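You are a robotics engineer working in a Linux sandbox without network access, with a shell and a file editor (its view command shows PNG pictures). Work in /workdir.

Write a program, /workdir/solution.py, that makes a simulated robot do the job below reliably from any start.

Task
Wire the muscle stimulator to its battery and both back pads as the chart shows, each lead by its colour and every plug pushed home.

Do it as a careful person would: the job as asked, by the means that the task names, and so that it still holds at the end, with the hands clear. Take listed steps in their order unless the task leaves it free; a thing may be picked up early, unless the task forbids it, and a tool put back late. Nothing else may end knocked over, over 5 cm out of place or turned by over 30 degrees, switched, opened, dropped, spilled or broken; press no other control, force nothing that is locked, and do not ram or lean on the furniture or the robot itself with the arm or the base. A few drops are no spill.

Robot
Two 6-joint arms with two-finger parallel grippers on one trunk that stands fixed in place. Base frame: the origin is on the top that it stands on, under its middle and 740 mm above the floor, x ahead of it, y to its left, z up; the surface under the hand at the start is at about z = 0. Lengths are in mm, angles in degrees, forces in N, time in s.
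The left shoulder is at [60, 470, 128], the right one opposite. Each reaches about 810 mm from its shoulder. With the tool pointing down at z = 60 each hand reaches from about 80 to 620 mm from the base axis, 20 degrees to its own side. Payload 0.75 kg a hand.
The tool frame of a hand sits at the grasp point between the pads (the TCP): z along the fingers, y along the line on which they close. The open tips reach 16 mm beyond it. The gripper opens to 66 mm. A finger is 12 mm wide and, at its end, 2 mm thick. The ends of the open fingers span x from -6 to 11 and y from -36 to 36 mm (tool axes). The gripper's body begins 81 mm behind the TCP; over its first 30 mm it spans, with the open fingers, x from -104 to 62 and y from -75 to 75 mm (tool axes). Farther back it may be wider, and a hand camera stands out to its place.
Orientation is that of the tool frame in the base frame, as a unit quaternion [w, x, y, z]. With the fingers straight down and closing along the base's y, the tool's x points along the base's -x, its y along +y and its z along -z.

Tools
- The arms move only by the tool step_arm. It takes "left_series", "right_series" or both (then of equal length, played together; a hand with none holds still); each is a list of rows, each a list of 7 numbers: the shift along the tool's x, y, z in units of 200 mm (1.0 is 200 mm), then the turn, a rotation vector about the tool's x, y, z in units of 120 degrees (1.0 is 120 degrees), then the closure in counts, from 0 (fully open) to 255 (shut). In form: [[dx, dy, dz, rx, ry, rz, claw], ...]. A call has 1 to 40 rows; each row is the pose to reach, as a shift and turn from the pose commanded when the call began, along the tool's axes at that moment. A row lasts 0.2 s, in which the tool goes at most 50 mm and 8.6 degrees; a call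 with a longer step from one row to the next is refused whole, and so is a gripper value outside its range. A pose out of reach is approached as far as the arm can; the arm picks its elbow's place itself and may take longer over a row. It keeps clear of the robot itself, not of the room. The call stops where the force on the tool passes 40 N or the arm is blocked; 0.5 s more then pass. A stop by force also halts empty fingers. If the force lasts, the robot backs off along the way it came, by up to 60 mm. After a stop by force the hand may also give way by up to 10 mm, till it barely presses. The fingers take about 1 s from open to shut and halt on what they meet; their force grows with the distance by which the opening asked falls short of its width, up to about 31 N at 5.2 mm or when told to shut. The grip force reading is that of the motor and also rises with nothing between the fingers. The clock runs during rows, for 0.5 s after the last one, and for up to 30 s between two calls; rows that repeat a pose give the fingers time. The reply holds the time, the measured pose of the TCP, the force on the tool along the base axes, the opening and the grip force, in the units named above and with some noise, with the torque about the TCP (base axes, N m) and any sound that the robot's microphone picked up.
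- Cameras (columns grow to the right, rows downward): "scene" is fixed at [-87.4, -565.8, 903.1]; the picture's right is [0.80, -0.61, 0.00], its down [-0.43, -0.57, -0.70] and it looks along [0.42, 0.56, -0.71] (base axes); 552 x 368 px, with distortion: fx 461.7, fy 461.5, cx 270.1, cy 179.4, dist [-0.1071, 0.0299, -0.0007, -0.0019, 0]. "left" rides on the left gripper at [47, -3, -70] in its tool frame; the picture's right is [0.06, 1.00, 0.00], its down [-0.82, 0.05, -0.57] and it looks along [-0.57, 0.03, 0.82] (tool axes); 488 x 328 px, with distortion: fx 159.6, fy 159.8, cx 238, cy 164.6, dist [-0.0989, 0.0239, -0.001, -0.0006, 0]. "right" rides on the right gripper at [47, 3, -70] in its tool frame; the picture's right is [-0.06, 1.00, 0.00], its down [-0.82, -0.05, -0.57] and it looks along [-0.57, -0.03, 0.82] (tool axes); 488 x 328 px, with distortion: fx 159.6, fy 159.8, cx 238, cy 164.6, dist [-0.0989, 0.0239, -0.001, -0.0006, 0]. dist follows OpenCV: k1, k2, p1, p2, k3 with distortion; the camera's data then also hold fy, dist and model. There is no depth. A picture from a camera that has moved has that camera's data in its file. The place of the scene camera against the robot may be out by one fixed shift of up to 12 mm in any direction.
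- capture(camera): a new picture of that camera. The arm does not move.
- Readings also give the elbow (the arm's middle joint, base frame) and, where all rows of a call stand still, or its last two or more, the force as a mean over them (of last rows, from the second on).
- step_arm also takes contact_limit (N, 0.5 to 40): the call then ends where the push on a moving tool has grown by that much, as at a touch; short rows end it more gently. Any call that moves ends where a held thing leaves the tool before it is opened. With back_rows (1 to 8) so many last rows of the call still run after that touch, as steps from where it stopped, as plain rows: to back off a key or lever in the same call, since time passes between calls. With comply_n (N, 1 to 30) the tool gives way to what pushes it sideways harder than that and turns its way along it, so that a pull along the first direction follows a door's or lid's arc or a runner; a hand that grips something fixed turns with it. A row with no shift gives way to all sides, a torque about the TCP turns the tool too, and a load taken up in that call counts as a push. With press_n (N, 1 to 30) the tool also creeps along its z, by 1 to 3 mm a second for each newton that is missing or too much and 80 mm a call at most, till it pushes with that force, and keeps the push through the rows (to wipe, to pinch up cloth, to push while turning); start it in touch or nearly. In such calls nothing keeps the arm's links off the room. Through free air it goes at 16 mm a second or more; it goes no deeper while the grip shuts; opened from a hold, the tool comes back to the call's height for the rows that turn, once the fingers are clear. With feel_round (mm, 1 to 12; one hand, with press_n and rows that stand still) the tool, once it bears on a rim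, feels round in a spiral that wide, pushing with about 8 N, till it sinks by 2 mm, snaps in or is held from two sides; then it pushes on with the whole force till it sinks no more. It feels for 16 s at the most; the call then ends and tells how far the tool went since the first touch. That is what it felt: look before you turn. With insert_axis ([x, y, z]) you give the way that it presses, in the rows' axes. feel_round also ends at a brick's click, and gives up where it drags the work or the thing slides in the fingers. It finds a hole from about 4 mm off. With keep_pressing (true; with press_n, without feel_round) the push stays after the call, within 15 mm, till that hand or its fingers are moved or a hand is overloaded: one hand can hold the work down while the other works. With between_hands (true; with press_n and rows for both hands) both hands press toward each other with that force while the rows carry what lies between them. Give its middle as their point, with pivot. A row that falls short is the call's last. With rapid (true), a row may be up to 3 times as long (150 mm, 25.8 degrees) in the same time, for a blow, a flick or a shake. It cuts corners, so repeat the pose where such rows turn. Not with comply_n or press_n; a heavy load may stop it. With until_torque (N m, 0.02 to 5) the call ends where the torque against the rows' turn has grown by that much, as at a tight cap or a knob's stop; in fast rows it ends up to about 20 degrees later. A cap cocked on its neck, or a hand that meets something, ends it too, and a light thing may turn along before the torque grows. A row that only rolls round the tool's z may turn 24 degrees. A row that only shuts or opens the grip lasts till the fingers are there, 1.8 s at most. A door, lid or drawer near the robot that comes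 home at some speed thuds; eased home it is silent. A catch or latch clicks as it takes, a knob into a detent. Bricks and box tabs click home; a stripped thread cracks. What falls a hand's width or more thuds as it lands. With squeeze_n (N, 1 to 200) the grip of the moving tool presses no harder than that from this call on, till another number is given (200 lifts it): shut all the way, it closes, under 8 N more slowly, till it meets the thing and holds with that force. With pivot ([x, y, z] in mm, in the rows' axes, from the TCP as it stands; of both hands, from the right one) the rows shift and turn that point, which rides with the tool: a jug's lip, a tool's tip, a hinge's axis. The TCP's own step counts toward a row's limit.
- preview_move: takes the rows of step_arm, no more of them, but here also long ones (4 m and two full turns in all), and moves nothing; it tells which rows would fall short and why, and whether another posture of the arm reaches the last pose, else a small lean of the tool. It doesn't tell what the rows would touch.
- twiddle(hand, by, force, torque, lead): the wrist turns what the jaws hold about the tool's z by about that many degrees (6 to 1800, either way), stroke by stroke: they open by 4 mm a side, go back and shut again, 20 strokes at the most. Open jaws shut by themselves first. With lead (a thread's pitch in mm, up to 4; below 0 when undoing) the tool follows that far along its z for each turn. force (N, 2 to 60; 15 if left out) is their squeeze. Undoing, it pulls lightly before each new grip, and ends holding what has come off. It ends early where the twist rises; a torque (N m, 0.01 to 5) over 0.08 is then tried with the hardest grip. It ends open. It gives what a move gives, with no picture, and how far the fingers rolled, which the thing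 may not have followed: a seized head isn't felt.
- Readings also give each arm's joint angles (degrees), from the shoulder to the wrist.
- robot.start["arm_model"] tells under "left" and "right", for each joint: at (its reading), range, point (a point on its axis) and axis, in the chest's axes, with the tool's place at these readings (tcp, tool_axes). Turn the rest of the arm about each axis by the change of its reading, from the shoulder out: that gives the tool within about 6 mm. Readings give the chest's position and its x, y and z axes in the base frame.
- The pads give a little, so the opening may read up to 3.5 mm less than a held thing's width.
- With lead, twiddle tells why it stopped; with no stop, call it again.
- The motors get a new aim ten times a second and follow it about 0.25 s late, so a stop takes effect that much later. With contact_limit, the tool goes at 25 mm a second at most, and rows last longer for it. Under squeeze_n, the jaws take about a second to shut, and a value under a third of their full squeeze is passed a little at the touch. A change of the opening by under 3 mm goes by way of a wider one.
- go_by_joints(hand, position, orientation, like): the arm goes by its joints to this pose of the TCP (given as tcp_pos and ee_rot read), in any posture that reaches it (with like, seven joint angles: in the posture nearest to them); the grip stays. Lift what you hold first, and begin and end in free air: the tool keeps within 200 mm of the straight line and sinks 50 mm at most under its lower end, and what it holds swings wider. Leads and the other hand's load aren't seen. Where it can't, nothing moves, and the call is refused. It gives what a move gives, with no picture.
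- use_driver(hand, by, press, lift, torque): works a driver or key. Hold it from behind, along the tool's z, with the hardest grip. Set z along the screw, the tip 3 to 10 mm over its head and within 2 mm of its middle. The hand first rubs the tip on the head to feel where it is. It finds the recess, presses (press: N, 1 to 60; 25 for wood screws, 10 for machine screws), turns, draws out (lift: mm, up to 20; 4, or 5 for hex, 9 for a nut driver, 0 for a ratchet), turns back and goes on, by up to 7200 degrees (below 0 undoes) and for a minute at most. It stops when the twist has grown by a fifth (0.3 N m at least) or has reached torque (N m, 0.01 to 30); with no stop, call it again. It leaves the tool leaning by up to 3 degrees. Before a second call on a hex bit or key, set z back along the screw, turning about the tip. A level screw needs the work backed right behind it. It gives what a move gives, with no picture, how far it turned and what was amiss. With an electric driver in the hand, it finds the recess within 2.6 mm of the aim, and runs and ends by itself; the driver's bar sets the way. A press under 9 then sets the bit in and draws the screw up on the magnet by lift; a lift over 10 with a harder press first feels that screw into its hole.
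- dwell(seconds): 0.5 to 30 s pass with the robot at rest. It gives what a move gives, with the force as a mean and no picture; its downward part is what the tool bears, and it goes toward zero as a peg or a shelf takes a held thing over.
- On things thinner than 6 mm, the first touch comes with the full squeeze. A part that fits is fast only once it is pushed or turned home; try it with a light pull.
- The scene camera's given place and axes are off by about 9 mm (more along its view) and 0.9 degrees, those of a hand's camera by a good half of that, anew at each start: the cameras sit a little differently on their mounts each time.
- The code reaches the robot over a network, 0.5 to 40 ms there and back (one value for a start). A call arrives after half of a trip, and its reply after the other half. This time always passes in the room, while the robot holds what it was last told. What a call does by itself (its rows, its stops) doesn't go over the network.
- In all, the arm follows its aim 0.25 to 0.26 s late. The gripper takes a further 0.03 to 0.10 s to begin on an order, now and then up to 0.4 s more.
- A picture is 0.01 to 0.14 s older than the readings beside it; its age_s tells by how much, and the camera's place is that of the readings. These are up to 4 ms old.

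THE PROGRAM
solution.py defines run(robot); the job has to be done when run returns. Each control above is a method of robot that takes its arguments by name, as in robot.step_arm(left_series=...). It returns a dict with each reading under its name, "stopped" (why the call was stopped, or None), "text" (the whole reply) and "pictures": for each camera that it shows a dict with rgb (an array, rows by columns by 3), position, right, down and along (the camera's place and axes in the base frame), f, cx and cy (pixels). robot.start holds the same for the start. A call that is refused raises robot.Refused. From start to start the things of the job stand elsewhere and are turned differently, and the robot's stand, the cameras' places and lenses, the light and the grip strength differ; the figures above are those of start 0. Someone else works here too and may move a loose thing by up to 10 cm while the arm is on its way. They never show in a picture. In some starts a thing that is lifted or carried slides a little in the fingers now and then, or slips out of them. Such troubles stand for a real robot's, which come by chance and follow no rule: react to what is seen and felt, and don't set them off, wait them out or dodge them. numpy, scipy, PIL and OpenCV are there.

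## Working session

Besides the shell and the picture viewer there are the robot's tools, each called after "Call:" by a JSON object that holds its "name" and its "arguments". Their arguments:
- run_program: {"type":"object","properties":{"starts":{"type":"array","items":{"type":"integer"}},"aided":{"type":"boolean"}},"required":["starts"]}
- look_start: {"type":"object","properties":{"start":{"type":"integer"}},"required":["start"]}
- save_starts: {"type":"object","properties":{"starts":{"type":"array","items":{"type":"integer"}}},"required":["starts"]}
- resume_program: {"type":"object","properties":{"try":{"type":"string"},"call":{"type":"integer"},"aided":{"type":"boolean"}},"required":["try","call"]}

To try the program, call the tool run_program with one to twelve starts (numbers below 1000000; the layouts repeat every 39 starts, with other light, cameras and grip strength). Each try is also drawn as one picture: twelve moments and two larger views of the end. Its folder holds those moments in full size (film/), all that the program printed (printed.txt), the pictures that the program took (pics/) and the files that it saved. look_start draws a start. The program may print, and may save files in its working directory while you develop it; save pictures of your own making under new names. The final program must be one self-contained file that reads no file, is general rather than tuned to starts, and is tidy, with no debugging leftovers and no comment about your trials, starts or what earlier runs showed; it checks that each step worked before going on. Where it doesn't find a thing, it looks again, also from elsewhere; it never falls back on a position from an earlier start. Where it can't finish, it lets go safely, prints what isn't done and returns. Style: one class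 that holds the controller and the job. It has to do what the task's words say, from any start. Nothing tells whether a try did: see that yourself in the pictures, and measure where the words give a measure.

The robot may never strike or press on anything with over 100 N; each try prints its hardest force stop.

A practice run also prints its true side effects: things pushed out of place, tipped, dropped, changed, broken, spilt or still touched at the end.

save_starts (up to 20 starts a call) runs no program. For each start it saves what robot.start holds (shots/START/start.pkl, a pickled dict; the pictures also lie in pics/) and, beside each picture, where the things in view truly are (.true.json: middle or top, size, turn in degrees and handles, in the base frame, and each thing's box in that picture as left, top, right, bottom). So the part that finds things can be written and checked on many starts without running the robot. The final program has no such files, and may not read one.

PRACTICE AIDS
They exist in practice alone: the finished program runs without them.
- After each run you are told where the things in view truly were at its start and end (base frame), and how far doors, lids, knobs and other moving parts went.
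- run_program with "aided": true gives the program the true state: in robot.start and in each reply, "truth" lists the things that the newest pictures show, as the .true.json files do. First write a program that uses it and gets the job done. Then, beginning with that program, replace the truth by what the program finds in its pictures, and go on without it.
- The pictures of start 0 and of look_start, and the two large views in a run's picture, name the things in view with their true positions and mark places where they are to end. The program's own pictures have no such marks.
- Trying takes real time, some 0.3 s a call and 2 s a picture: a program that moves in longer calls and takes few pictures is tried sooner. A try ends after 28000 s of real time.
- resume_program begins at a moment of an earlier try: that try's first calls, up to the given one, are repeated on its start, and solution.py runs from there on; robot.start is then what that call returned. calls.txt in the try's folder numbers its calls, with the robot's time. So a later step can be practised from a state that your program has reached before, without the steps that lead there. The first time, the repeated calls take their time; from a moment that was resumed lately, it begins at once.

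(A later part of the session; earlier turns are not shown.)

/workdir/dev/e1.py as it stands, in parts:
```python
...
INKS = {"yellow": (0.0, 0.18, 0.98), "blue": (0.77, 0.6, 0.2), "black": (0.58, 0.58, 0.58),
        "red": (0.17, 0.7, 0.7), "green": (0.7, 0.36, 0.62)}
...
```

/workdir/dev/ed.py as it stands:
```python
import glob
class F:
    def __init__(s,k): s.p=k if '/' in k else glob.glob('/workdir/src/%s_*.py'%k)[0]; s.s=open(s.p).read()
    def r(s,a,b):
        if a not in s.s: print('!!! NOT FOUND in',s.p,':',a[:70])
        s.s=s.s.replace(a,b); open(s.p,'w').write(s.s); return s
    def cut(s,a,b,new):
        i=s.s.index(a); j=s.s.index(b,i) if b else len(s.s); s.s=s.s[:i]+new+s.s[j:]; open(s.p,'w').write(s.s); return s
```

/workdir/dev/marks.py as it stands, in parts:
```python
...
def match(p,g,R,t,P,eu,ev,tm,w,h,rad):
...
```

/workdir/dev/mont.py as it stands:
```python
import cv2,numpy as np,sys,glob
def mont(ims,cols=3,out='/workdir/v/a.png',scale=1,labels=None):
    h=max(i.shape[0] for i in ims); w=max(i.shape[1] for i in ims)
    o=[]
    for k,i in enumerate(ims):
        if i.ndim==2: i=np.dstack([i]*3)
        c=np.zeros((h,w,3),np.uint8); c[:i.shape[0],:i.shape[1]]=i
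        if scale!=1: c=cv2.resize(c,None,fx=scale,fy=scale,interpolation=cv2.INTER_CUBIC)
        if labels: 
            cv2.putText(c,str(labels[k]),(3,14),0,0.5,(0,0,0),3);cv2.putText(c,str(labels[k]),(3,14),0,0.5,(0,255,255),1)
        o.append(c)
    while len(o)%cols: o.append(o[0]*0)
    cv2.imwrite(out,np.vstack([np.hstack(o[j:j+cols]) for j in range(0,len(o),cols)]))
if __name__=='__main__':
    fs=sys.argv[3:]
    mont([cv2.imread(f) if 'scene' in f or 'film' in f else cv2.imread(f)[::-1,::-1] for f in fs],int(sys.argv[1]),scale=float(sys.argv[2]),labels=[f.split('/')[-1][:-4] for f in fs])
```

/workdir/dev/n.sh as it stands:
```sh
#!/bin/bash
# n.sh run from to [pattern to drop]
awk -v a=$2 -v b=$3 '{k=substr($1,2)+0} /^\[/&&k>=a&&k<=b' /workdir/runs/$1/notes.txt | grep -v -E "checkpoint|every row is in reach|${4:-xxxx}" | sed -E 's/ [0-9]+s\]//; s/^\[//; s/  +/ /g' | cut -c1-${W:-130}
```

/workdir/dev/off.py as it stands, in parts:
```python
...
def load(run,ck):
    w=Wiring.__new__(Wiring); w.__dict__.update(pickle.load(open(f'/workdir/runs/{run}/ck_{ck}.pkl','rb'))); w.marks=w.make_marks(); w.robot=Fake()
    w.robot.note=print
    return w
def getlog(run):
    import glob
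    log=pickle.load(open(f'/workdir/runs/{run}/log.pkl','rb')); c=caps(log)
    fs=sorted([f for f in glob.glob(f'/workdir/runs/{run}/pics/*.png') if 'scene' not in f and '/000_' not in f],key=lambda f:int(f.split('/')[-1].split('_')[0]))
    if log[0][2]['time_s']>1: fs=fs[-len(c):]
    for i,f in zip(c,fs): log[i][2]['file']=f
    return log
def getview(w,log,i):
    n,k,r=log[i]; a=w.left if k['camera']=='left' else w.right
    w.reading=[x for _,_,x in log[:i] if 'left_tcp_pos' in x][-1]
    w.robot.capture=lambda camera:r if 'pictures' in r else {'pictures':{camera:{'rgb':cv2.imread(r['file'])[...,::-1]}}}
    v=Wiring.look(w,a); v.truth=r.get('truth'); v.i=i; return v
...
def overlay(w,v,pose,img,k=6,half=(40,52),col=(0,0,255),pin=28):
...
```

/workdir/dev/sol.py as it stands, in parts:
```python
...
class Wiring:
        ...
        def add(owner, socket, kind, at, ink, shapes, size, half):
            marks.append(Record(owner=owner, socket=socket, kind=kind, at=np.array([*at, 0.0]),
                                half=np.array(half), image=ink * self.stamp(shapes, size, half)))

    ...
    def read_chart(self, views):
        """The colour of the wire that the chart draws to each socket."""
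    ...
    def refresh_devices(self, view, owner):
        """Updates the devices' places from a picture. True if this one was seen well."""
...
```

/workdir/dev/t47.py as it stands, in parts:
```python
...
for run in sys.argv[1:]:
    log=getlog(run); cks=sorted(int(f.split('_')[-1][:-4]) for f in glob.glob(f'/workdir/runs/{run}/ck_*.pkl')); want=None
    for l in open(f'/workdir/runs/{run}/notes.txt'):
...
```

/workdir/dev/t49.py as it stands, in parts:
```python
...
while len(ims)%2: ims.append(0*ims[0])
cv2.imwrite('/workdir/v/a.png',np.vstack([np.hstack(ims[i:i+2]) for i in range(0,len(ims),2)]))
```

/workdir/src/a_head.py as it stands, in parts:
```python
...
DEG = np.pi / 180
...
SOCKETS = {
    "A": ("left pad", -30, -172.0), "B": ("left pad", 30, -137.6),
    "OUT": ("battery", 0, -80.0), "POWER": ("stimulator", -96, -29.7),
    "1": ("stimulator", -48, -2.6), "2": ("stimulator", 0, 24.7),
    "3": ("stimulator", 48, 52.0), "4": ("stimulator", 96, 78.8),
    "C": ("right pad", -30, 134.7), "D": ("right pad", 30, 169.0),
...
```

```bash
cd /workdir/dev; W=210 ./n.sh 014_start6 0 330 "  f |settle|follow|grip |refresh|closed" | cut -c1-210 | head -90
```

```text
20 calibrate True {'stimu': [410.1, -7.4, 1.9], 'left ': [412.2, 310.9, 1.9], 'right': [402.5, -239.6, -2.6], 'batte': [431.9, 175.4, -0.8], 'chart': [550.0, 12.2, -1.1]}
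20 chart Ayel Bred OUTbla POWERblu 1red 2yel 3gre 4blu Cbla Dgre
20 saw yellow(360,290 h89 s0.92 c0.0) blue(319,232 h96 s0.93 c0.0)
20 saw black(345,-155 h-73 s0.68 c0.3)
20 saw yellow(360,290 h89 s0.92 c0.9) black(255,350 h95 s0.86 c0.0) green(239,421 h88 s0.95 c0.0)
20 saw green(210,-98 h-94 s0.89 c0.0)
20 saw yellow(360,290 h89 s0.96 c0.8) blue(319,233 h96 s0.89 c0.0) red(381,122 h20 s0.94 c0.0)
20 saw yellow(359,-232 h-89 s0.85 c0.0) blue(285,-282 h-95 s0.89 c0.0) red(214,-318 h-96 s0.96 c0.0)
20 saw blue(318,229 h97 s0.92 c0.0) red(379,121 h21 s0.85 c0.0)
20 saw yellow(359,-233 h-90 s0.92 c0.0) black(347,-160 h-70 s0.69 c0.0)
20 saw black(358,-40 h-88 s0.44 c0.0) green(211,-95 h-94 s0.87 c0.0)
20 saw blue(285,-288 h-94 s0.94 c0.0) red(214,-322 h-95 s0.94 c0.0)
20 saw blue(318,230 h96 s0.94 c0.7) black(354,215 h91 s0.42 c0.0) black(355,234 h88 s0.58 c0.0)
20 saw yellow(359,-234 h-89 s0.94 c1.0) black(345,-159 h-72 s0.88 c0.1)
20 scan yellow blue black red green
26 saw yellow(360,290 h90 s0.88 c0.0) blue(320,234 h96 s0.84 c0.0) red(380,127 h20 s0.92 c0.0)
26 saw yellow(359,-233 h-90 s0.86 c0.0) black(346,-159 h289 s0.52 c0.0) red(214,-320 h-96 s0.96 c0.0) green(209,-98 h-96 s0.83 c0.0)
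26 == NEXT 2 ['yellow(360,290 h89 s0.96 c0.8)', 'yellow(359,-234 h-89 s0.94 c1.0)']
29 saw yellow(360,-232 h-91 s0.85 c0.8)
29 take yellow(360,-232 h-91) behind 0 crowd 0.85 right True 0 15 8
31 saw yellow(360,-232 h-91 s0.78 c0.6)
48 push 2 right 0 slack 22.23 [0. 0. 0.] 2.5
62 step_arm SAYS ['heard: snap']
63 PUSHED 2 True True top 3.03
67 GAP 2 1.13 [-1.13 -0.07] 0.83
67 == NEXT POWER ['blue(318,230 h96 s0.94 c0.7)', 'blue(285,-288 h-94 s0.94 c0.0)']
71 saw blue(320,230 h97 s0.88 c1.0)
71 take blue(324,200 h97) behind 31 crowd 0.0 left False 0 0 0
81 snags 2.83
85 lay left [313. 195.18]
91 saw blue(340,223 h-1 s0.88 c0.5)
91 == NEXT POWER ['blue(340,223 h-1 s0.88 c0.5)', 'blue(285,-288 h-94 s0.94 c0.0)']
93 saw blue(338,222 h1 s0.92 c0.0)
93 take blue(338,222 h1) behind 0 crowd 0.0 left True 0 15 0
95 saw blue(337,221 h1 s0.93 c0.1)
113 push POWER left 0 slack 24.32 [0. 0. 0.] 2.5
146 step_arm SAYS ['stopped in row 1 (left hand): the arm was blocked; the commanded pose is now the measured one']
147 PUSHED POWER True False top 11.65
152 GAP POWER None [-31.51 -10.59] 0.75
152 SETBACK no blue plug is seen in socket POWER
152 == NEXT POWER ['blue(285,-288 h-94 s0.94 c0.0)']
152 scan blue
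156 saw blue(289,-158 h-84 s0.89 c0.0) black(345,-157 h-72 s0.87 c0.0) red(400,125 h264 s0.63 c0.0) green(211,-98 h-95 s0.88 c0.0)
159 saw blue(292,-159 h-85 s0.93 c0.0)
159 take blue(292,-159 h-85) behind 0 crowd 0.0 left True 0 22 25
161 saw blue(291,-158 h-85 s0.92 c0.0)
179 push POWER left 0 slack 1.02 [0. 0. 0.] 2.5
197 step_arm SAYS ['stopped in row 1 (left hand): the held thing left the tool; the commanded pose is now the measured one']
198 PUSHED POWER True False top 7.99
203 GAP POWER None [-12.44 1.07] -0.09
205 GAP POWER 13.59 [-13.59 0.16] 0.53
208 push POWER left 0 slack 1.26
210 PUSHED POWER False False top 0
214 GAP POWER 12.85 [-12.85 -0.34] 0.32
217 push POWER left 0 slack 1.62
219 PUSHED POWER False False top 0
223 GAP POWER None [-14.87 -1.58] 0.29
225 GAP POWER None [-18.09 0.96] 0.4
227 GAP POWER None [-20.47 -3.72] 0.52
227 SETBACK no blue plug is seen in socket POWER
227 == NEXT POWER ['blue(285,-288 h-94 s0.94 c0.0)']
227 scan blue
231 saw yellow(340,224 h6 s0.93 c0.0) black(330,117 h-31 s0.38 c0.0) red(413,126 h46 s0.70 c0.0)
231 saw blue(383,92 h159 s0.46 c0.0) black(346,-158 h-72 s0.94 c0.0) black(363,48 h112 s0.66 c0.0) red(213,-305 h-92 s0.96 c0.0) green(210,-98 h-96 s0.74 c0.0)
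234 saw black(256,354 h96 s0.81 c0.0) black(307,127 h-17 s0.82 c0.0) green(240,425 h88 s0.94 c0.0)
234 saw black(345,-157 h-73 s0.87 c0.0) black(288,205 h17 s0.63 c0.0) black(283,136 h316 s0.44 c0.0) green(211,-99 h-95 s0.90 c0.0)
237 saw yellow(341,223 h7 s0.78 c0.0) black(256,358 h97 s0.53 c0.0) green(241,425 h88 s0.94 c0.0)
237 saw yellow(339,214 h7 s0.91 c0.0) blue(386,90 h-9 s0.62 c0.0) black(346,-157 h-73 s0.72 c0.0)
240 saw yellow(259,161 h285 s0.37 c0.0) blue(393,90 h-8 s0.47 c0.0) blue(219,56 h150 s0.39 c0.0) black(257,351 h96 s0.73 c0.0) black(366,58 h109 s0.60 c0.0) black(373,5 h-96 s0.39 c0.0) red(419,126 h46 s0.73 c0
240 saw black(344,-156 h-72 s0.89 c0.0)
243 saw yellow(341,220 h6 s0.92 c0.0) blue(393,89 h-9 s0.58 c0.0) blue(249,151 h-5 s0.40 c0.0) black(259,347 h92 s0.86 c0.0) black(368,52 h108 s0.72 c0.0) red(419,126 h48 s0.74 c0.0) red(218,-299 h-93 s0.90 c0.
243 saw red(212,-305 h-92 s0.95 c0.0) green(210,-101 h-94 s0.85 c0.0)
246 saw yellow(341,220 h189 s0.64 c0.0) blue(392,90 h-7 s0.43 c0.0) black(350,-148 h-72 s0.79 c0.0) black(377,-7 h151 s0.49 c0.0) red(418,126 h49 s0.72 c0.0)
246 saw red(212,-304 h-93 s0.95 c0.0)
249 saw
249 SETBACK the blue plug is not where it was seen
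250 == NEXT POWER ['blue(249,151 h-5 s0.40 c0.0)', 'blue(285,-288 h-94 s0.94 c0.0)']
252 saw
252 SETBACK the blue plug is not where it was seen
253 == NEXT POWER ['blue(219,56 h150 s0.39 c0.0)', 'blue(285,-288 h-94 s0.94 c0.0)']
256 saw
256 SETBACK the blue plug is not where it was seen
257 == NEXT 4 ['blue(285,-288 h-94 s0.94 c0.0)']
257 scan blue
263 saw yellow(339,224 h6 s0.75 c0.0) yellow(310,118 h166 s0.59 c0.0) red(413,126 h47 s0.72 c0.0)
263 saw black(345,-157 h-72 s0.92 c0.0) red(213,-305 h-92 s0.95 c0.0) red(265,22 h41 s0.48 c0.0) green(210,-99 h-96 s0.88 c0.0)
266 saw yellow(339,224 h7 s0.93 c0.0) blue(396,84 h-9 s0.67 c0.0) black(255,355 h97 s0.47 c0.0) green(240,425 h87 s0.89 c0.0)
266 saw yellow(339,214 h7 s0.93 c0.0) blue(376,94 h-2 s0.75 c0.0) black(346,-157 h-72 s0.91 c0.0) black(366,41 h295 s0.46 c0.0) red(213,-305 h-92 s0.95 c0.0) green(211,-99 h-94 s0.82 c0.0)
270 saw
270 SETBACK the blue plug is not where it was seen
```

```bash
cd /workdir/dev; cat > t51.py <<'E'
from off import *
import glob, sol
orig=sol.linear_sum_assignment; A=[]
def spy(m,**k):
    A.append(np.linalg.lstsq(np.array(list(INKS.values())),m[:,::2].T,rcond=None)[0].T); return orig(m,**k)
sol.linear_sum_assignment=spy
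for f in sorted(glob.glob('cache_0*.pkl')):
    w,views=pickle.load(open(f,'rb')); r=w.read_chart(views)
print(*zip(r.values(),np.mean(A,0)),sep='\n')
E
python3 t51.py;  W=150 ./n.sh 014_start0 632 705 "settle|follow|grip |closed"
```

```text
('yellow', array([0.15, 0.3 , 0.94]))
('red', array([0.33, 0.66, 0.68]))
('black', array([0.57, 0.57, 0.58]))
('black', array([0.57, 0.57, 0.58]))
('red', array([0.33, 0.66, 0.68]))
('yellow', array([0.14, 0.29, 0.95]))
('green', array([0.66, 0.44, 0.61]))
('blue', array([0.71, 0.6 , 0.36]))
('blue', array([0.72, 0.6 , 0.36]))
('green', array([0.66, 0.44, 0.61]))
636 push D right 0 slack 5.25
637 f 0.0 [ 9.3 0. -0.5] [ 0. -0.2] [-4 -1 3] ([374, -179, 40], 91)
638 f 0.6 [ 9.3 0. -0.6] [ 0. -0.1] [-8 -4 2] ([374, -179, 40], 91)
639 f 1.3 [ 9.4 -0.1 -0.5] [ 0.2 -0.1] [-9 -6 0] ([374, -179, 40], 91)
640 f 2.3 [ 9.5 -0.2 -0.4] [0.3 0. ] [-10 -3 1] ([374, -179, 40], 91)
641 f 3.5 [ 9.7 -0.2 -0.6] [0.5 0.1] [-15 -5 1] ([374, -179, 40], 91)
642 f 4.7 [ 9.8 -0.4 -0.4] [1. 0.2] [-16 -4 4] ([374, -179, 40], 91)
643 f 5.9 [10.2 -0.4 0.1] [1.2 0.6] [-19 -4 4] ([374, -179, 40], 91)
644 f 7.0 [10.5 -0.6 0.2] [1.4 0.7] [-21 -4 2] ([374, -180, 40], 91)
645 f 8.2 [11.3 -0.7 0.7] [2.1 1. ] [-24 -2 2] ([374, -180, 40], 90)
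646 f 9.1 [14. -0.6 1.5] [2.5 1.7] [-25 -3 2] ([374, -180, 40], 90)
647 f 9.0 [14.3 -0.6 1.3] [3. 1.6] [-27 -7 0] ([374, -180, 40], 90)
648 f 10.1 [16.8 -0.6 1.7] [3.5 2.1] [-27 -4 1] ([374, -180, 40], 90)
649 f 10.2 [17.8 -0.7 1.7] [3.7 2.2] [-27 -4 0] ([374, -180, 40], 90)
650 f 11.0 [20.8 -0.2 1.9] [4.1 2.3] [-29 -5 -1] ([374, -180, 40], 90)
651 f 10.7 [21.3 -0.5 1.9] [4. 2.1] [-35 -9 1] ([374, -180, 40], 90)
652 f 11.8 [21.3 -0.8 2. ] [4. 2.1] [-37 -8 3] ([374, -180, 40], 90)
653 f 0.0 [20.9 1.2 1.9] [3.7 2.1] [2 3 0] ([374, -180, 40], 90)
653 PUSHED D True False top 11.82
657 refresh right pad True [-6.28 -1.17 -0.92] 2
657 GAP D 2.34 [-2.34 -0.04] 0.85
660 push D right 0 slack 5.14
661 f 0.0 [12. -0.1 0.5] [ 0.2 -0.2] [-9 -8 3] ([374, -179, 40], 90)
662 f 0.6 [11.9 -0. 0.5] [ 0.2 -0.3] [-10 -5 2] ([374, -179, 40], 90)
663 f 1.4 [12.1 -0.2 0.3] [ 0.4 -0.3] [-14 -7 4] ([374, -179, 40], 90)
664 f 2.3 [12.1 -0.3 0.3] [ 0.4 -0.2] [-12 -4 6] ([374, -179, 40], 90)
665 f 3.5 [12.3 -0.1 0.3] [ 1. -0.] [-18 -7 5] ([374, -179, 40], 91)
666 f 4.7 [12.5 -0.3 0.4] [1. 0.2] [-20 -6 7] ([374, -179, 40], 91)
667 f 5.9 [12.8 -0.4 0.8] [1.3 0.5] [-13 3 3] ([374, -179, 40], 91)
668 f 7.1 [13.6 -0.6 1.3] [1.9 0.8] [-21 -1 -1] ([374, -180, 40], 90)
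669 f 8.0 [14.4 -0.4 1.7] [2.4 1. ] [-21 -2 0] ([374, -180, 40], 90)
670 f 8.9 [15.9 -0.3 2. ] [3.1 1.4] [-25 -4 0] ([374, -180, 40], 90)
671 f 9.5 [18.4 -0. 2. ] [3.5 1.8] [-27 -7 0] ([374, -180, 40], 90)
672 f 9.5 [20.1 -0.2 1.9] [3.6 1.8] [-28 -7 1] ([374, -180, 40], 90)
673 f 9.9 [21.1 -0.3 1.7] [3.7 1.7] [-33 -8 0] ([374, -180, 40], 90)
674 f 10.7 [21.2 -0.5 1.7] [3.8 1.8] [-38 -9 4] ([374, -180, 40], 90)
675 step_arm SAYS ['stopped in row 1 (right hand): the force on the tool passed its limit at 40 N (the readings are from after the stop); the comman
675 f 11.9 [20.5 1.6 1.4] [3.6 1.7] [2 5 3] ([374, -180, 40], 90)
676 f 0.0 [20.5 1.4 1.6] [3.6 1.7] [-2 -1 -7] ([374, -180, 40], 90)
676 PUSHED D True False top 11.92
681 refresh right pad True [-6.11 -1.15 -0.55] 2
681 GAP D 2.31 [-2.31 0.02] 0.86
684 push D right 0 slack 4.99
685 f 0.0 [11.5 0.1 -1. ] [-0. -0.2] [-7 -4 2] ([374, -180, 40], 91)
686 f 0.6 [11.6 0.1 -1.1] [ 0.1 -0.2] [-10 -5 4] ([374, -179, 40], 91)
687 f 1.3 [11.7 0.3 -1.2] [ 0.5 -0.2] [-13 -7 4] ([374, -179, 40], 91)
688 f 2.3 [11.9 0.1 -1.2] [ 0.3 -0.1] [-14 -7 5] ([374, -179, 40], 91)
689 f 3.5 [12.1 0.1 -1.2] [0.6 0.1] [-18 -9 6] ([374, -179, 39], 92)
690 f 4.7 [12.2 0. -1.1] [1. 0.2] [-20 -6 7] ([374, -179, 39], 92)
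691 f 5.9 [12.9 -0.2 -0.6] [1. 0.7] [-18 -4 3] ([374, -179, 40], 91)
692 f 6.9 [14. -0.2 0.1] [1.8 1. ] [-18 0 2] ([374, -180, 40], 90)
693 f 7.6 [15.7 -0.2 -0. ] [2.2 1.4] [-24 -6 6] ([374, -180, 40], 90)
694 f 8.1 [17. -0.2 -0.2] [2.6 1.5] [-26 -9 2] ([374, -180, 40], 90)
695 f 8.7 [18. -0.1 -0.3] [3. 1.7] [-27 -5 3] ([374, -180, 40], 90)
696 f 9.5 [20.8 0. -0.3] [3.4 1.8] [-28 -6 2] ([374, -180, 40], 90)
697 f 9.4 [20.9 -0.1 -0.4] [3.3 1.8] [-32 -9 3] ([374, -180, 40], 90)
698 f 10.6 [21.1 -0.6 -0.4] [2.8 1.7] [-33 -7 4] ([374, -180, 40], 90)
699 f 11.8 [21.2 -0.8 -0.2] [2.9 1.8] [-33 -2 4] ([374, -180, 40], 90)
700 f 13.0 [21.1 -1.1 -0.4] [2.9 1.8] [-38 -3 5] ([374, -180, 40], 90)
701 f 0.0 [20.4 1.3 -0.5] [3.1 1.7] [ 1 3 -2] ([374, -180, 40], 90)
701 PUSHED D True False top 12.99
703 SETBACK the plug in socket D is not home
```

```bash
cd /workdir/dev; cat > e1.py <<'E'
from ed import F
F('a').cut('INKS = {','CHART_SQUARES','''INKS = {"yellow": (0.15, 0.3, 0.94), "blue": (0.715, 0.6, 0.36), "black": (0.575, 0.575, 0.58),
        "red": (0.33, 0.66, 0.675), "green": (0.66, 0.44, 0.61)}
''')
E
python3 e1.py; W=150 ./n.sh 014_start0 585 636 "settle|follow|grip |closed|  f "; grep -h GAP ../runs/014_start{0,2,4,5,21}/notes.txt | awk '{printf "%s:%s ", $4,$5} END{print ""}'
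```

```text
594 step_arm SAYS ['heard: snap']
595 PUSHED D True True top 3.1
599 refresh right pad False [0. 0. 0.] 1
601 refresh right pad True [-0.6 -0.73 -0.22] 2
601 GAP D 4.41 [-4.41 -0.05] 0.67
601 == REVIEW
604 refresh left pad False [0. 0. 0.] 1
606 refresh left pad True [ 0.03 -0.16 -0.06] 2
606 GAP A 2.01 [-2.01 0.66] 0.84
608 refresh left pad False [0. 0. 0.] 1
610 refresh left pad True [-0.55 -1.24 0.53] 2
610 GAP B 2.41 [-2.41 0.57] 0.83
612 refresh battery True [-0.31 0.12 -0.58] 3
612 GAP OUT -0.84 [0.84 0.44] 0.58
614 refresh stimulator True [-0.3 -0.02 0.23] 3
614 GAP POWER 1.15 [-1.15 -0.57] 0.81
616 refresh stimulator True [ 0.31 0.01 -0.11] 3
616 GAP 1 1.98 [-1.98 0.04] 0.91
618 refresh stimulator True [ 0.01 -0.34 0.19] 2
618 GAP 2 2.58 [-2.58 0.11] 0.91
620 refresh stimulator True [-0.12 0.17 -0.18] 2
620 GAP 3 2.19 [-2.19 -0.05] 0.94
623 refresh stimulator True [-0.37 -0.42 0.21] 3
623 GAP 4 3.58 [-3.58 0.03] 0.92
625 refresh right pad False [0. 0. 0.] 1
627 refresh right pad True [-0.65 0.46 0.18] 2
627 GAP C 4.46 [-4.46 0.06] 0.69
629 refresh right pad False [0. 0. 0.] 0
631 refresh right pad True [ 0.91 -0.39 0.11] 2
631 GAP D 4.66 [-4.66 0.03] 0.66
636 push D right 0 slack 5.25
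2:2.8 1:1.82 POWER:0.69 4:3.2 3:2.38 B:6.94 B:2.22 A:5.68 A:2.12 OUT:-0.21 C:1.91 D:4.41 A:2.01 B:2.41 OUT:-0.84 POWER:1.15 1:1.98 2:2.58 3:2.19 4:3.58 C:4.46 D:4.66 D:2.34 D:2.31 2:1.2 4:1.96 POWER:1.34 1:1.51 3:1.22 A:1.81 OUT:-0.6 B:1.54 C:2.14 D:2.59 A:1.97 B:1.71 OUT:-0.69 POWER:-0.62 1:1.46 2:1.35 3:1.6 4:1.71 C:3.71 D:2.5 4:2.76 2:1.63 POWER:0.81 1:1.56 3:1.8 A:5.97 A:1.22 B:2.46 OUT:-0.37 C:2.78 D:3.45 A:1.51 B:2.38 OUT:-0.11 POWER:0.1 1:1.81 2:2.14 3:1.97 4:3.41 C:4.28 D:3.68 4:1.78 2:1.45 POWER:-0.66 1:1.87 3:1.37 C:2.72 A:0.69 OUT:None OUT:None OUT:None B:0.8 D:2.03 A:0.45 B:0.63 OUT:-0.89 POWER:None POWER:None POWER:None 1:1.86 2:1.21 3:1.4 4:1.88 C:3.84 D:2.35 2:2.2 4:3.1 1:1.85 POWER:1.21 3:3.48 C:2.08 A:1.74 B:4.9 B:3.35 OUT:0.1 D:3.0 A:2.32 B:2.95 OUT:-0.62 POWER:2.0 1:2.14 2:2.33 3:3.64 4:2.83 C:3.14 D:3.67 
```

```bash
cd /workdir/dev; W=110 ./n.sh 014_start0 340 397 "settle|closed" | awk 'NR<70'
```

```text
341 saw red(301,262 h70 s0.93 c0.0)
346 grip [ 1.15 -12.07] [-0.8 0. -1.5] 0.26 14.2
348 refresh left pad True [ 0.28 1.18 -0.07] 2
351 grip [ 1.15 -12.07] [-0.9 0. -1. ] 0.29 14.2
351 follow True [-0.7 -0.26 -0.51]
353 grip [ 1.15 -12.07] [-0.8 0. -0.5] 0.28 14.2
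353 follow True [0.11 0.19 0.14]
355 grip [ 1.15 -12.07] [-0.7 0. 0. ] 0.27 14.2
355 follow True [ 0.21 -0.16 0.1 ]
356 push B left 0 slack 5.19 [0. 0. 0.] 2.5
357 f 0.0 [-2.3 0. 2.1] [0.2 0.1] [-6 0 0] ([349, 387, 42], 90)
358 f 0.1 [ 0.6 0. -0. ] [0.2 0.1] [-6 1 0] ([352, 386, 40], 90)
359 f 0.0 [ 2. -0. -1.8] [ 0.2 -0.1] [-9 1 3] ([353, 386, 39], 90)
360 f 0.6 [ 2.1 -0.1 -3.4] [ 0.2 -0.5] [-11 1 1] ([353, 386, 38], 93)
361 f 1.8 [ 3.7 0.3 -1.8] [-0.3 -0.2] [-5 0 -6] ([355, 387, 39], 93)
362 f 2.6 [ 7.3 0.3 -2.3] [-0.3 0.3] [-9 2 0] ([358, 386, 38], 94)
363 f 1.4 [ 8.7 0.1 -2.7] [-0.3 -0.1] [-14 1 3] ([360, 386, 38], 94)
364 f 2.4 [ 8.9 0.2 -4.2] [ 0. -0.4] [-16 1 5] ([360, 386, 37], 97)
365 f 3.6 [ 9.4 0. -5.5] [-0.4 -0.6] [-18 1 3] ([360, 386, 36], 99)
366 f 4.8 [12.1 -0.3 -4.9] [-0.3 0. ] [-14 0 1] ([362, 385, 37], 98)
367 f 4.6 [12.6 -0.5 -5.8] [ 0.7 -0.2] [-17 3 3] ([363, 385, 36], 99)
368 f 5.8 [15.3 -1.7 -4.7] [0.9 0.5] [-14 -2 0] ([365, 384, 37], 98)
369 f 5.7 [18.1 -2.2 -3.8] [2.5 0.5] [-17 2 2] ([368, 382, 37], 96)
370 f 5.4 [18.8 -2.1 -4.8] [4.1 0.2] [-21 2 5] ([368, 381, 37], 98)
371 f 6.6 [19. -2.3 -5.4] [3.6 0.1] [-24 0 3] ([369, 381, 36], 99)
372 f 7.8 [19.2 -1.9 -5.7] [3.9 0. ] [-25 0 4] ([369, 381, 36], 100)
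373 f 9.0 [19.3 -2. -5.6] [3.9 0.1] [-22 -1 4] ([369, 381, 36], 100)
374 f 10.2 [19.9 -2. -5.7] [3.4 0.2] [-26 -1 5] ([369, 382, 36], 100)
375 f 11.4 [22.2 -2. -5.2] [3.2 0.8] [-25 -1 3] ([369, 382, 36], 100)
376 f 11.6 [24.1 -1.7 -5.9] [3. 0.9] [-29 -2 4] ([369, 382, 36], 100)
377 f 12.3 [26.9 -1.8 -6.2] [2.7 0.9] [-29 0 2] ([369, 382, 36], 100)
378 f 11.9 [29. -1.6 -6.2] [2.8 1. ] [-29 -1 2] ([369, 382, 36], 99)
379 f 0.0 [29. -1.4 -6.1] [2.8 0.9] [0 0 0] ([369, 382, 36], 99)
379 PUSHED B True False top 12.27
383 refresh left pad True [-5.95 -0.62 -0.93] 3
383 GAP B 6.94 [-6.94 0.55] 0.91
387 push B left 0 slack 0
388 f 0.0 [9.5 0.5 0.5] [ 0.1 -0.4] [-11 1 1] ([368, 381, 40], 91)
389 f 1.2 [10.1 0.7 0.4] [-0.2 -0.3] [-10 2 4] ([369, 381, 40], 91)
390 f 2.4 [10.8 0.6 0.2] [-0.2 -0.2] [-13 2 4] ([370, 381, 39], 91)
391 f 3.6 [12.1 1. 0.1] [-0. -0.1] [-15 2 2] ([371, 381, 39], 92)
392 step_arm SAYS ['heard: snap']
392 f 4.8 [14.1 1. -0. ] [0.3 0.1] [-15 0 3] ([373, 381, 39], 93)
393 f 0.0 [14.4 1. 0.1] [0.3 0.2] [3 0 0] ([373, 381, 39], 93)
393 PUSHED B True True top 4.8
397 refresh left pad True [ 0.06 -0.7 -1.11] 2
397 GAP B 2.22 [-2.22 0.37] 0.89
397 == NEXT A ['yellow(327,464 h117 s0.92 c0.0)']
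```

```bash
cd /workdir/dev; cat > t52.py <<'E'
from off import *
import re
for run in sys.argv[1:]:
    log=pickle.load(open(f'/workdir/runs/{run}/log.pkl','rb')); cur=None
    col={k:v for k,v in zip('A B OUT POWER 1 2 3 4 C D'.split(),'yellow red black black red yellow green blue blue green'.split())}
    for l in open(f'/workdir/runs/{run}/notes.txt'):
        m=re.match(r'\[(\d+) \d+s\] +(\S+) (.*)',l)
        if not m: continue
        i,k,rest=int(m[1]),m[2],m[3]
        if k=='push': cur=dict(s=rest.split()[0],side=rest.split()[1][0],slack=rest.split()[4],rows=[],re='[' not in rest,i=i)
        if k=='f':
            v=[float(x) for x in re.findall(r'-?\d+\.?\d*',rest)]
            t=[t for t in log[i][2].get('truth',[]) if t['name']==col[cur['s']]+' plug' and len(v)>11 and np.linalg.norm(np.array(t['centre'])-v[9:12])<3]
            cur['rows'].append(v[:9]+([t[0]['centre'][2],t[0]['tilt']] if t else [np.nan]*2))
        if k=='PUSHED':
            R=np.array(cur['rows']); a=R[0]; e=R[-2] if len(R)>1 else R[0]
            print(run[9:],cur['i'],cur['s'].ljust(5),cur['side'],'RE' if cur['re'] else '  ','sl%3.0f'%float(cur['slack']),'zerr %4.1f'%(a[9]-28*np.sin((a[10]-90)*DEG)-40-a[3]),'tilt0 %3.0f'%a[10],'| n%2d end y%4.1f z%4.1f tilt %3.0f'%(len(R),e[2],e[3],e[10]),'f %4.1f F%3d'%(R[:,0].max(),-R[:,6].min()),rest.split()[0][0],rest.split()[1][0])
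E
python3 t52.py 014_start{0,2,4,5,21}
```

```text
0 70 2     r    sl  3 zerr -0.3 tilt0  89 | n23 end y-1.6 z 1.0 tilt  94 f  6.6 F 22 2 T
0 135 1     l    sl  1 zerr  0.1 tilt0  90 | n13 end y 0.1 z-0.2 tilt  91 f  3.9 F 14 1 T
0 180 POWER l    sl  0 zerr  0.3 tilt0  90 | n 9 end y-0.2 z-1.4 tilt  93 f  2.5 F 12 P T
0 215 4     l    sl  4 zerr -0.6 tilt0  90 | n15 end y-0.5 z 0.2 tilt  92 f  3.2 F 17 4 T
0 304 3     l    sl  3 zerr  1.2 tilt0  90 | n15 end y-0.0 z-0.8 tilt  91 f  3.2 F 16 3 T
0 356 B     l    sl  5 zerr -0.1 tilt0  90 | n23 end y-1.6 z-6.2 tilt  99 f 12.3 F 29 B T
0 387 B     l RE sl  0 zerr -1.0 tilt0  91 | n 6 end y 1.0 z-0.0 tilt  93 f  4.8 F 15 B T
0 420 A     l    sl  0 zerr  1.3 tilt0  89 | n21 end y 0.2 z-6.7 tilt  97 f 12.9 F 33 A T
0 448 A     l RE sl  0 zerr  0.2 tilt0  91 | n 6 end y 0.0 z-2.2 tilt  93 f  4.4 F 19 A T
0 488 OUT   l    sl  2 zerr -1.4 tilt0  90 | n 9 end y-0.3 z-1.1 tilt  95 f  3.9 F 16 O T
0 531 C     r    sl 18 zerr  1.7 tilt0  88 | n25 end y-8.5 z 7.1 tilt  88 f  9.7 F 23 C T
0 582 D     r    sl  9 zerr  0.9 tilt0  88 | n13 end y-1.7 z-1.0 tilt  91 f  3.1 F 14 D T
0 636 D     r RE sl  5 zerr  0.0 tilt0  91 | n17 end y-0.8 z 2.0 tilt  90 f 11.8 F 37 D T
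0 660 D     r RE sl  5 zerr -0.5 tilt0  90 | n16 end y 1.6 z 1.4 tilt  90 f 11.9 F 38 D T
0 684 D     r RE sl  5 zerr  0.5 tilt0  91 | n17 end y-1.1 z-0.4 tilt  90 f 13.0 F 38 D T
2 46 2     r    sl  1 zerr  1.1 tilt0  90 | n15 end y 0.9 z-1.1 tilt  91 f  3.5 F 20 2 T
2 135 4     r    sl  1 zerr  0.2 tilt0  90 | n12 end y 0.7 z 0.2 tilt  91 f  3.7 F 15 4 T
2 182 POWER r    sl  0 zerr -1.2 tilt0  91 | n15 end y 0.8 z-0.3 tilt  94 f  3.5 F 17 P T
2 223 1     r    sl  0 zerr  0.5 tilt0  90 | n15 end y 0.8 z-0.5 tilt  91 f  2.8 F 16 1 T
2 287 3     r    sl  1 zerr -1.4 tilt0  90 | n17 end y 1.1 z 1.6 tilt  91 f  7.0 F 24 3 T
2 350 A     l    sl 16 zerr -0.4 tilt0  90 | n15 end y 6.0 z-0.2 tilt  92 f  4.1 F 17 A T
2 394 OUT   l    sl  0 zerr -0.1 tilt0  90 | n11 end y-1.1 z-1.1 tilt  93 f  3.0 F 15 O T
2 432 B     l    sl  2 zerr  0.4 tilt0  90 | n11 end y 0.0 z-0.2 tilt  90 f  2.8 F 16 B T
2 471 C     r    sl 17 zerr  0.7 tilt0  90 | n11 end y 0.7 z-0.2 tilt  91 f  3.4 F 14 C T
2 508 D     r    sl 19 zerr -0.7 tilt0  90 | n13 end y-3.7 z 0.4 tilt  91 f  5.0 F 16 D T
4 52 4     l    sl 20 zerr  0.4 tilt0  89 | n22 end y-2.8 z 1.4 tilt  89 f  4.3 F 16 4 T
4 101 2     r    sl 21 zerr -0.1 tilt0  90 | n14 end y 0.5 z 0.0 tilt  91 f  3.0 F 13 2 T
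4 138 POWER r    sl 32 zerr -0.1 tilt0  90 | n15 end y 1.4 z 1.0 tilt  91 f  3.3 F 14 P T
4 181 1     r    sl 26 zerr  1.4 tilt0  90 | n17 end y 1.6 z-0.0 tilt  90 f  3.4 F 15 1 T
4 275 3     l    sl 13 zerr -0.5 tilt0  90 | n18 end y-0.6 z 1.3 tilt  91 f  3.7 F 16 3 T
4 338 A     l    sl  9 zerr -0.7 tilt0  90 | n22 end y-0.6 z-4.2 tilt  95 f 12.4 F 39 A T
4 368 A     l RE sl  6 zerr  0.6 tilt0  93 | n13 end y-0.4 z-2.8 tilt  91 f 11.6 F 27 A T
4 408 B     l    sl  9 zerr  0.2 tilt0  90 | n15 end y-1.0 z-2.2 tilt  94 f  7.0 F 23 B T
4 450 OUT   l    sl  5 zerr  0.4 tilt0  89 | n10 end y-0.3 z-0.8 tilt  93 f  2.7 F 14 O T
4 491 C     r    sl 14 zerr  0.8 tilt0  88 | n17 end y 3.0 z 0.9 tilt  91 f  5.0 F 17 C T
4 539 D     r    sl  8 zerr -1.0 tilt0  90 | n17 end y-2.8 z-0.4 tilt  94 f  7.2 F 22 D T
5 81 4     r    sl  3 zerr -0.1 tilt0  90 | n13 end y 0.0 z 0.2 tilt  91 f  3.8 F 15 4 T
5 122 2     r    sl  4 zerr  0.1 tilt0  90 | n15 end y 0.1 z 0.4 tilt  91 f  3.6 F 18 2 T
5 169 POWER r    sl  6 zerr -0.3 tilt0  89 | n14 end y 0.7 z-1.1 tilt  94 f  3.7 F 18 P F
5 185 POWER r RE sl 12 zerr -0.1 tilt0  90 | n 9 end y-0.3 z 0.2 tilt  92 f  2.8 F 14 P T
5 219 1     r    sl 12 zerr  1.5 tilt0  89 | n16 end y 0.4 z-0.6 tilt  90 f  2.8 F 15 1 T
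5 264 3     l    sl  4 zerr -1.1 tilt0  90 | n22 end y-0.0 z 1.0 tilt  92 f  6.3 F 20 3 T
5 335 C     r    sl  6 zerr -0.9 tilt0  90 | n15 end y 2.1 z-0.1 tilt  93 f  5.5 F 20 C T
5 376 A     l    sl  0 zerr  1.1 tilt0  89 | n10 end y 0.3 z 0.5 tilt  89 f  3.7 F 16 A T
5 413 OUT   l    sl  2 zerr  1.4 tilt0  89 | n 9 end y-0.1 z 0.5 tilt  88 f  2.7 F 16 O T
5 453 B     l    sl  0 zerr  0.4 tilt0  89 | n11 end y 0.0 z 0.5 tilt  90 f  3.2 F 14 B T
5 496 D     r    sl  5 zerr -0.1 tilt0  89 | n 7 end y 0.5 z-1.1 tilt  90 f  2.7 F 17 D F
5 508 D     r    sl  5 zerr -0.1 tilt0  90 | n11 end y 0.0 z-1.0 tilt  92 f  2.9 F 17 D T
21 49 2     r    sl  0 zerr -2.3 tilt0  92 | n19 end y-0.6 z 1.2 tilt  94 f  6.5 F 21 2 T
21 114 4     r    sl  0 zerr  0.5 tilt0  90 | n12 end y 0.1 z-0.8 tilt  91 f  2.9 F 15 4 T
21 152 1     r    sl  0 zerr -1.4 tilt0  92 | n19 end y-1.5 z 2.3 tilt  90 f  5.8 F 22 1 T
21 197 POWER r    sl  0 zerr -2.1 tilt0  93 | n12 end y-0.9 z-0.6 tilt  95 f  3.4 F 15 P F
21 215 POWER r    sl  0 zerr -2.6 tilt0  93 | n16 end y 0.8 z-3.6 tilt 101 f  5.2 F 14 P F
21 237 POWER r    sl  0 zerr -1.8 tilt0  92 | n16 end y 1.8 z-6.2 tilt 104 f  4.7 F 15 P F
21 258 POWER r    sl  0 zerr -3.8 tilt0  96 | n17 end y 0.8 z-3.0 tilt 100 f  5.0 F 20 P F
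21 286 POWER r    sl  0 zerr -2.8 tilt0  92 | n14 end y 3.4 z-1.3 tilt  95 f  5.0 F 20 P F
21 312 POWER r    sl  0 zerr -1.7 tilt0  92 | n17 end y 0.5 z-3.3 tilt  99 f  4.8 F 22 P F
21 340 POWER r    sl  0 zerr -2.0 tilt0  93 | n17 end y 2.8 z-8.7 tilt 109 f  5.0 F 17 P F
21 421 POWER l    sl  0 zerr -0.1 tilt0  90 | n11 end y-0.2 z-1.2 tilt  93 f  2.6 F 16 P T
21 460 3     l    sl  0 zerr -1.2 tilt0  92 | n16 end y 0.1 z 0.5 tilt  93 f  3.8 F 19 3 T
21 514 C     r    sl  1 zerr -1.6 tilt0  92 | n13 end y 0.4 z-0.0 tilt  93 f  5.4 F 20 C T
21 558 A     l    sl 22 zerr  0.3 tilt0  89 | n11 end y 0.2 z 0.1 tilt  90 f  4.4 F 14 A T
21 597 B     l    sl 12 zerr -0.9 tilt0  90 | n 7 end y-0.1 z-2.2 tilt  92 f  2.9 F 15 B F
21 611 B     l    sl 12 zerr  0.1 tilt0  91 | n24 end y 9.3 z-5.1 tilt  97 f 11.2 F 33 B T
21 643 B     l RE sl  0 zerr  0.7 tilt0  91 | n 4 end y 0.3 z-1.1 tilt  91 f  2.1 F 11 B T
21 682 OUT   l    sl  3 zerr -0.9 tilt0  91 | n10 end y 0.4 z 0.4 tilt  92 f  4.0 F 13 O T
21 724 D     r    sl  1 zerr -0.4 tilt0  91 | n11 end y-0.7 z-0.7 tilt  91 f  4.7 F 15 D T
```

```bash
cd /workdir/dev; grep -h PUSHED ../runs/014_start{0,2,4,5,21}/notes.txt | grep "True False"; cat > t53.py <<'E'
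from off import *
import re,glob
# collect gap views with state replay
out=[]
for run in sys.argv[1:]:
    log=getlog(run); cks=sorted(int(f.split('_')[-1][:-4]) for f in glob.glob(f'/workdir/runs/{run}/ck_*.pkl'))
    for l in open(f'/workdir/runs/{run}/notes.txt'):
        m=re.match(r'\[(\d+) \d+s\] +GAP (\S+) (\S+)',l)
        if not m: continue
        i,s=int(m[1]),m[2]; ck=min([c for c in cks if c>=i] or [cks[-1]]); w=load(run,ck); v=getview(w,log,i); w.filled.add(s)
        ok=w.refresh_devices(v,SOCKETS[s][0]); w.robot=None
        T=v.truth; dev={'stimulator':'stimulator','battery':'battery'}
        seat=w.seat(s)[:3,3]; p=min([t for t in T if t['name']==w.wiring[s]+' plug'],key=lambda t:np.linalg.norm(t['centre']-seat))
        ds=[t for t in T if 'plug' not in t['name'] and 'centre' in t and any(k in t['name'] for k in ('stim','batter','pad'))]
        d=min(ds,key=lambda t:np.linalg.norm(np.array(t['centre'])[:2]-w.places[SOCKETS[s][0]][:2]))
        out.append((run,i,s,w,v,p,d))
print(out[0][5],out[0][6])
pickle.dump([(r,i,s,{k:x for k,x in w.__dict__.items() if k in('places','wiring','filled')},np.uint8(v.rgb),v.angles,v.drift,v.width,v.arm.side,p,d) for r,i,s,w,v,p,d in out],open('gaps_%s.pkl'%sys.argv[1],'wb'))
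ims=[]
for r,i,s,w,v,p,d in out[-14:]:
    im=overlay(w,v,w.seat(s),v.rgb,k=4,half=(32,40),pin=14).copy(); cv2.putText(im,f'{i} {s}',(3,14),0,.5,(0,255,255)); ims.append(im)
cv2.imwrite('/workdir/v/a.png',mont(ims,7))
E
for r in 2 4 5 21 0; do python3 t53.py 014_start$r | tail -1 | cut -c1-600; done | tail -1
```

```text
[379 889s] PUSHED B True False top 12.27
[441 1021s] PUSHED A True False top 12.94
[653 1486s] PUSHED D True False top 11.82
[676 1531s] PUSHED D True False top 11.92
[701 1580s] PUSHED D True False top 12.99
[360 792s] PUSHED A True False top 12.36
[635 1418s] PUSHED B True False top 11.21
{'name': 'yellow plug', 'centre': [373.0, 94.0, 40.0], 'size': [16.0, 16.0, 52.0], 'yaw': -101.0, 'tilt': 91, 'foot_top_z': [30.0, 49.0]} {'name': 'muscle stimulator', 'centre': [436.0, 94.0, 43.0], 'size': [250.0, 100.0, 85.0], 'yaw': -90.0, 'tilt': 0, 'foot_top_z': [0.0, 85.0]}Traceback (most recent call last):
  File "/workdir/dev/t53.py", line 22, in <module>
    cv2.imwrite('/workdir/v/a.png',mont(ims,7))
    ~~~~~~~~~~~^^^^^^^^^^^^^^^^^^^^^^^^^^^^^^^^
cv2.error: OpenCV(4.12.0) /io/opencv/modules/imgcodecs/src/loadsave.cpp:1146: error: (-215:Assertion failed) !_img.empty() in function 'imwrite'

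Traceback (most recent call last):
  File "/workdir/dev/t53.py", line 22, in <module>
    cv2.imwrite('/workdir/v/a.png',mont(ims,7))
    ~~~~~~~~~~~^^^^^^^^^^^^^^^^^^^^^^^^^^^^^^^^
cv2.error: OpenCV(4.12.0) /io/opencv/modules/imgcodecs/src/loadsave.cpp:1146: error: (-215:Assertion failed) !_img.empty() in function 'imwrite'

Traceback (most recent call last):
  File "/workdir/dev/t53.py", line 15, in <module>
    d=min(ds,key=lambda t:np.linalg.norm(np.array(t['centre'])[:2]-w.places[SOCKETS[s][0]][:2]))
ValueError: min() iterable argument is empty
Traceback (most recent call last):
  File "/workdir/dev/t53.py", line 22, in <module>
    cv2.imwrite('/workdir/v/a.png',mont(ims,7))
    ~~~~~~~~~~~^^^^^^^^^^^^^^^^^^^^^^^^^^^^^^^^
cv2.error: OpenCV(4.12.0) /io/opencv/modules/imgcodecs/src/loadsave.cpp:1146: error: (-215:Assertion failed) !_img.empty() in function 'imwrite'

Traceback (most recent call last):
  File "/workdir/dev/t53.py", line 22, in <module>
    cv2.imwrite('/workdir/v/a.png',mont(ims,7))
    ~~~~~~~~~~~^^^^^^^^^^^^^^^^^^^^^^^^^^^^^^^^
cv2.error: OpenCV(4.12.0) /io/opencv/modules/imgcodecs/src/loadsave.cpp:1146: error: (-215:Assertion failed) !_img.empty() in function 'imwrite'
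```

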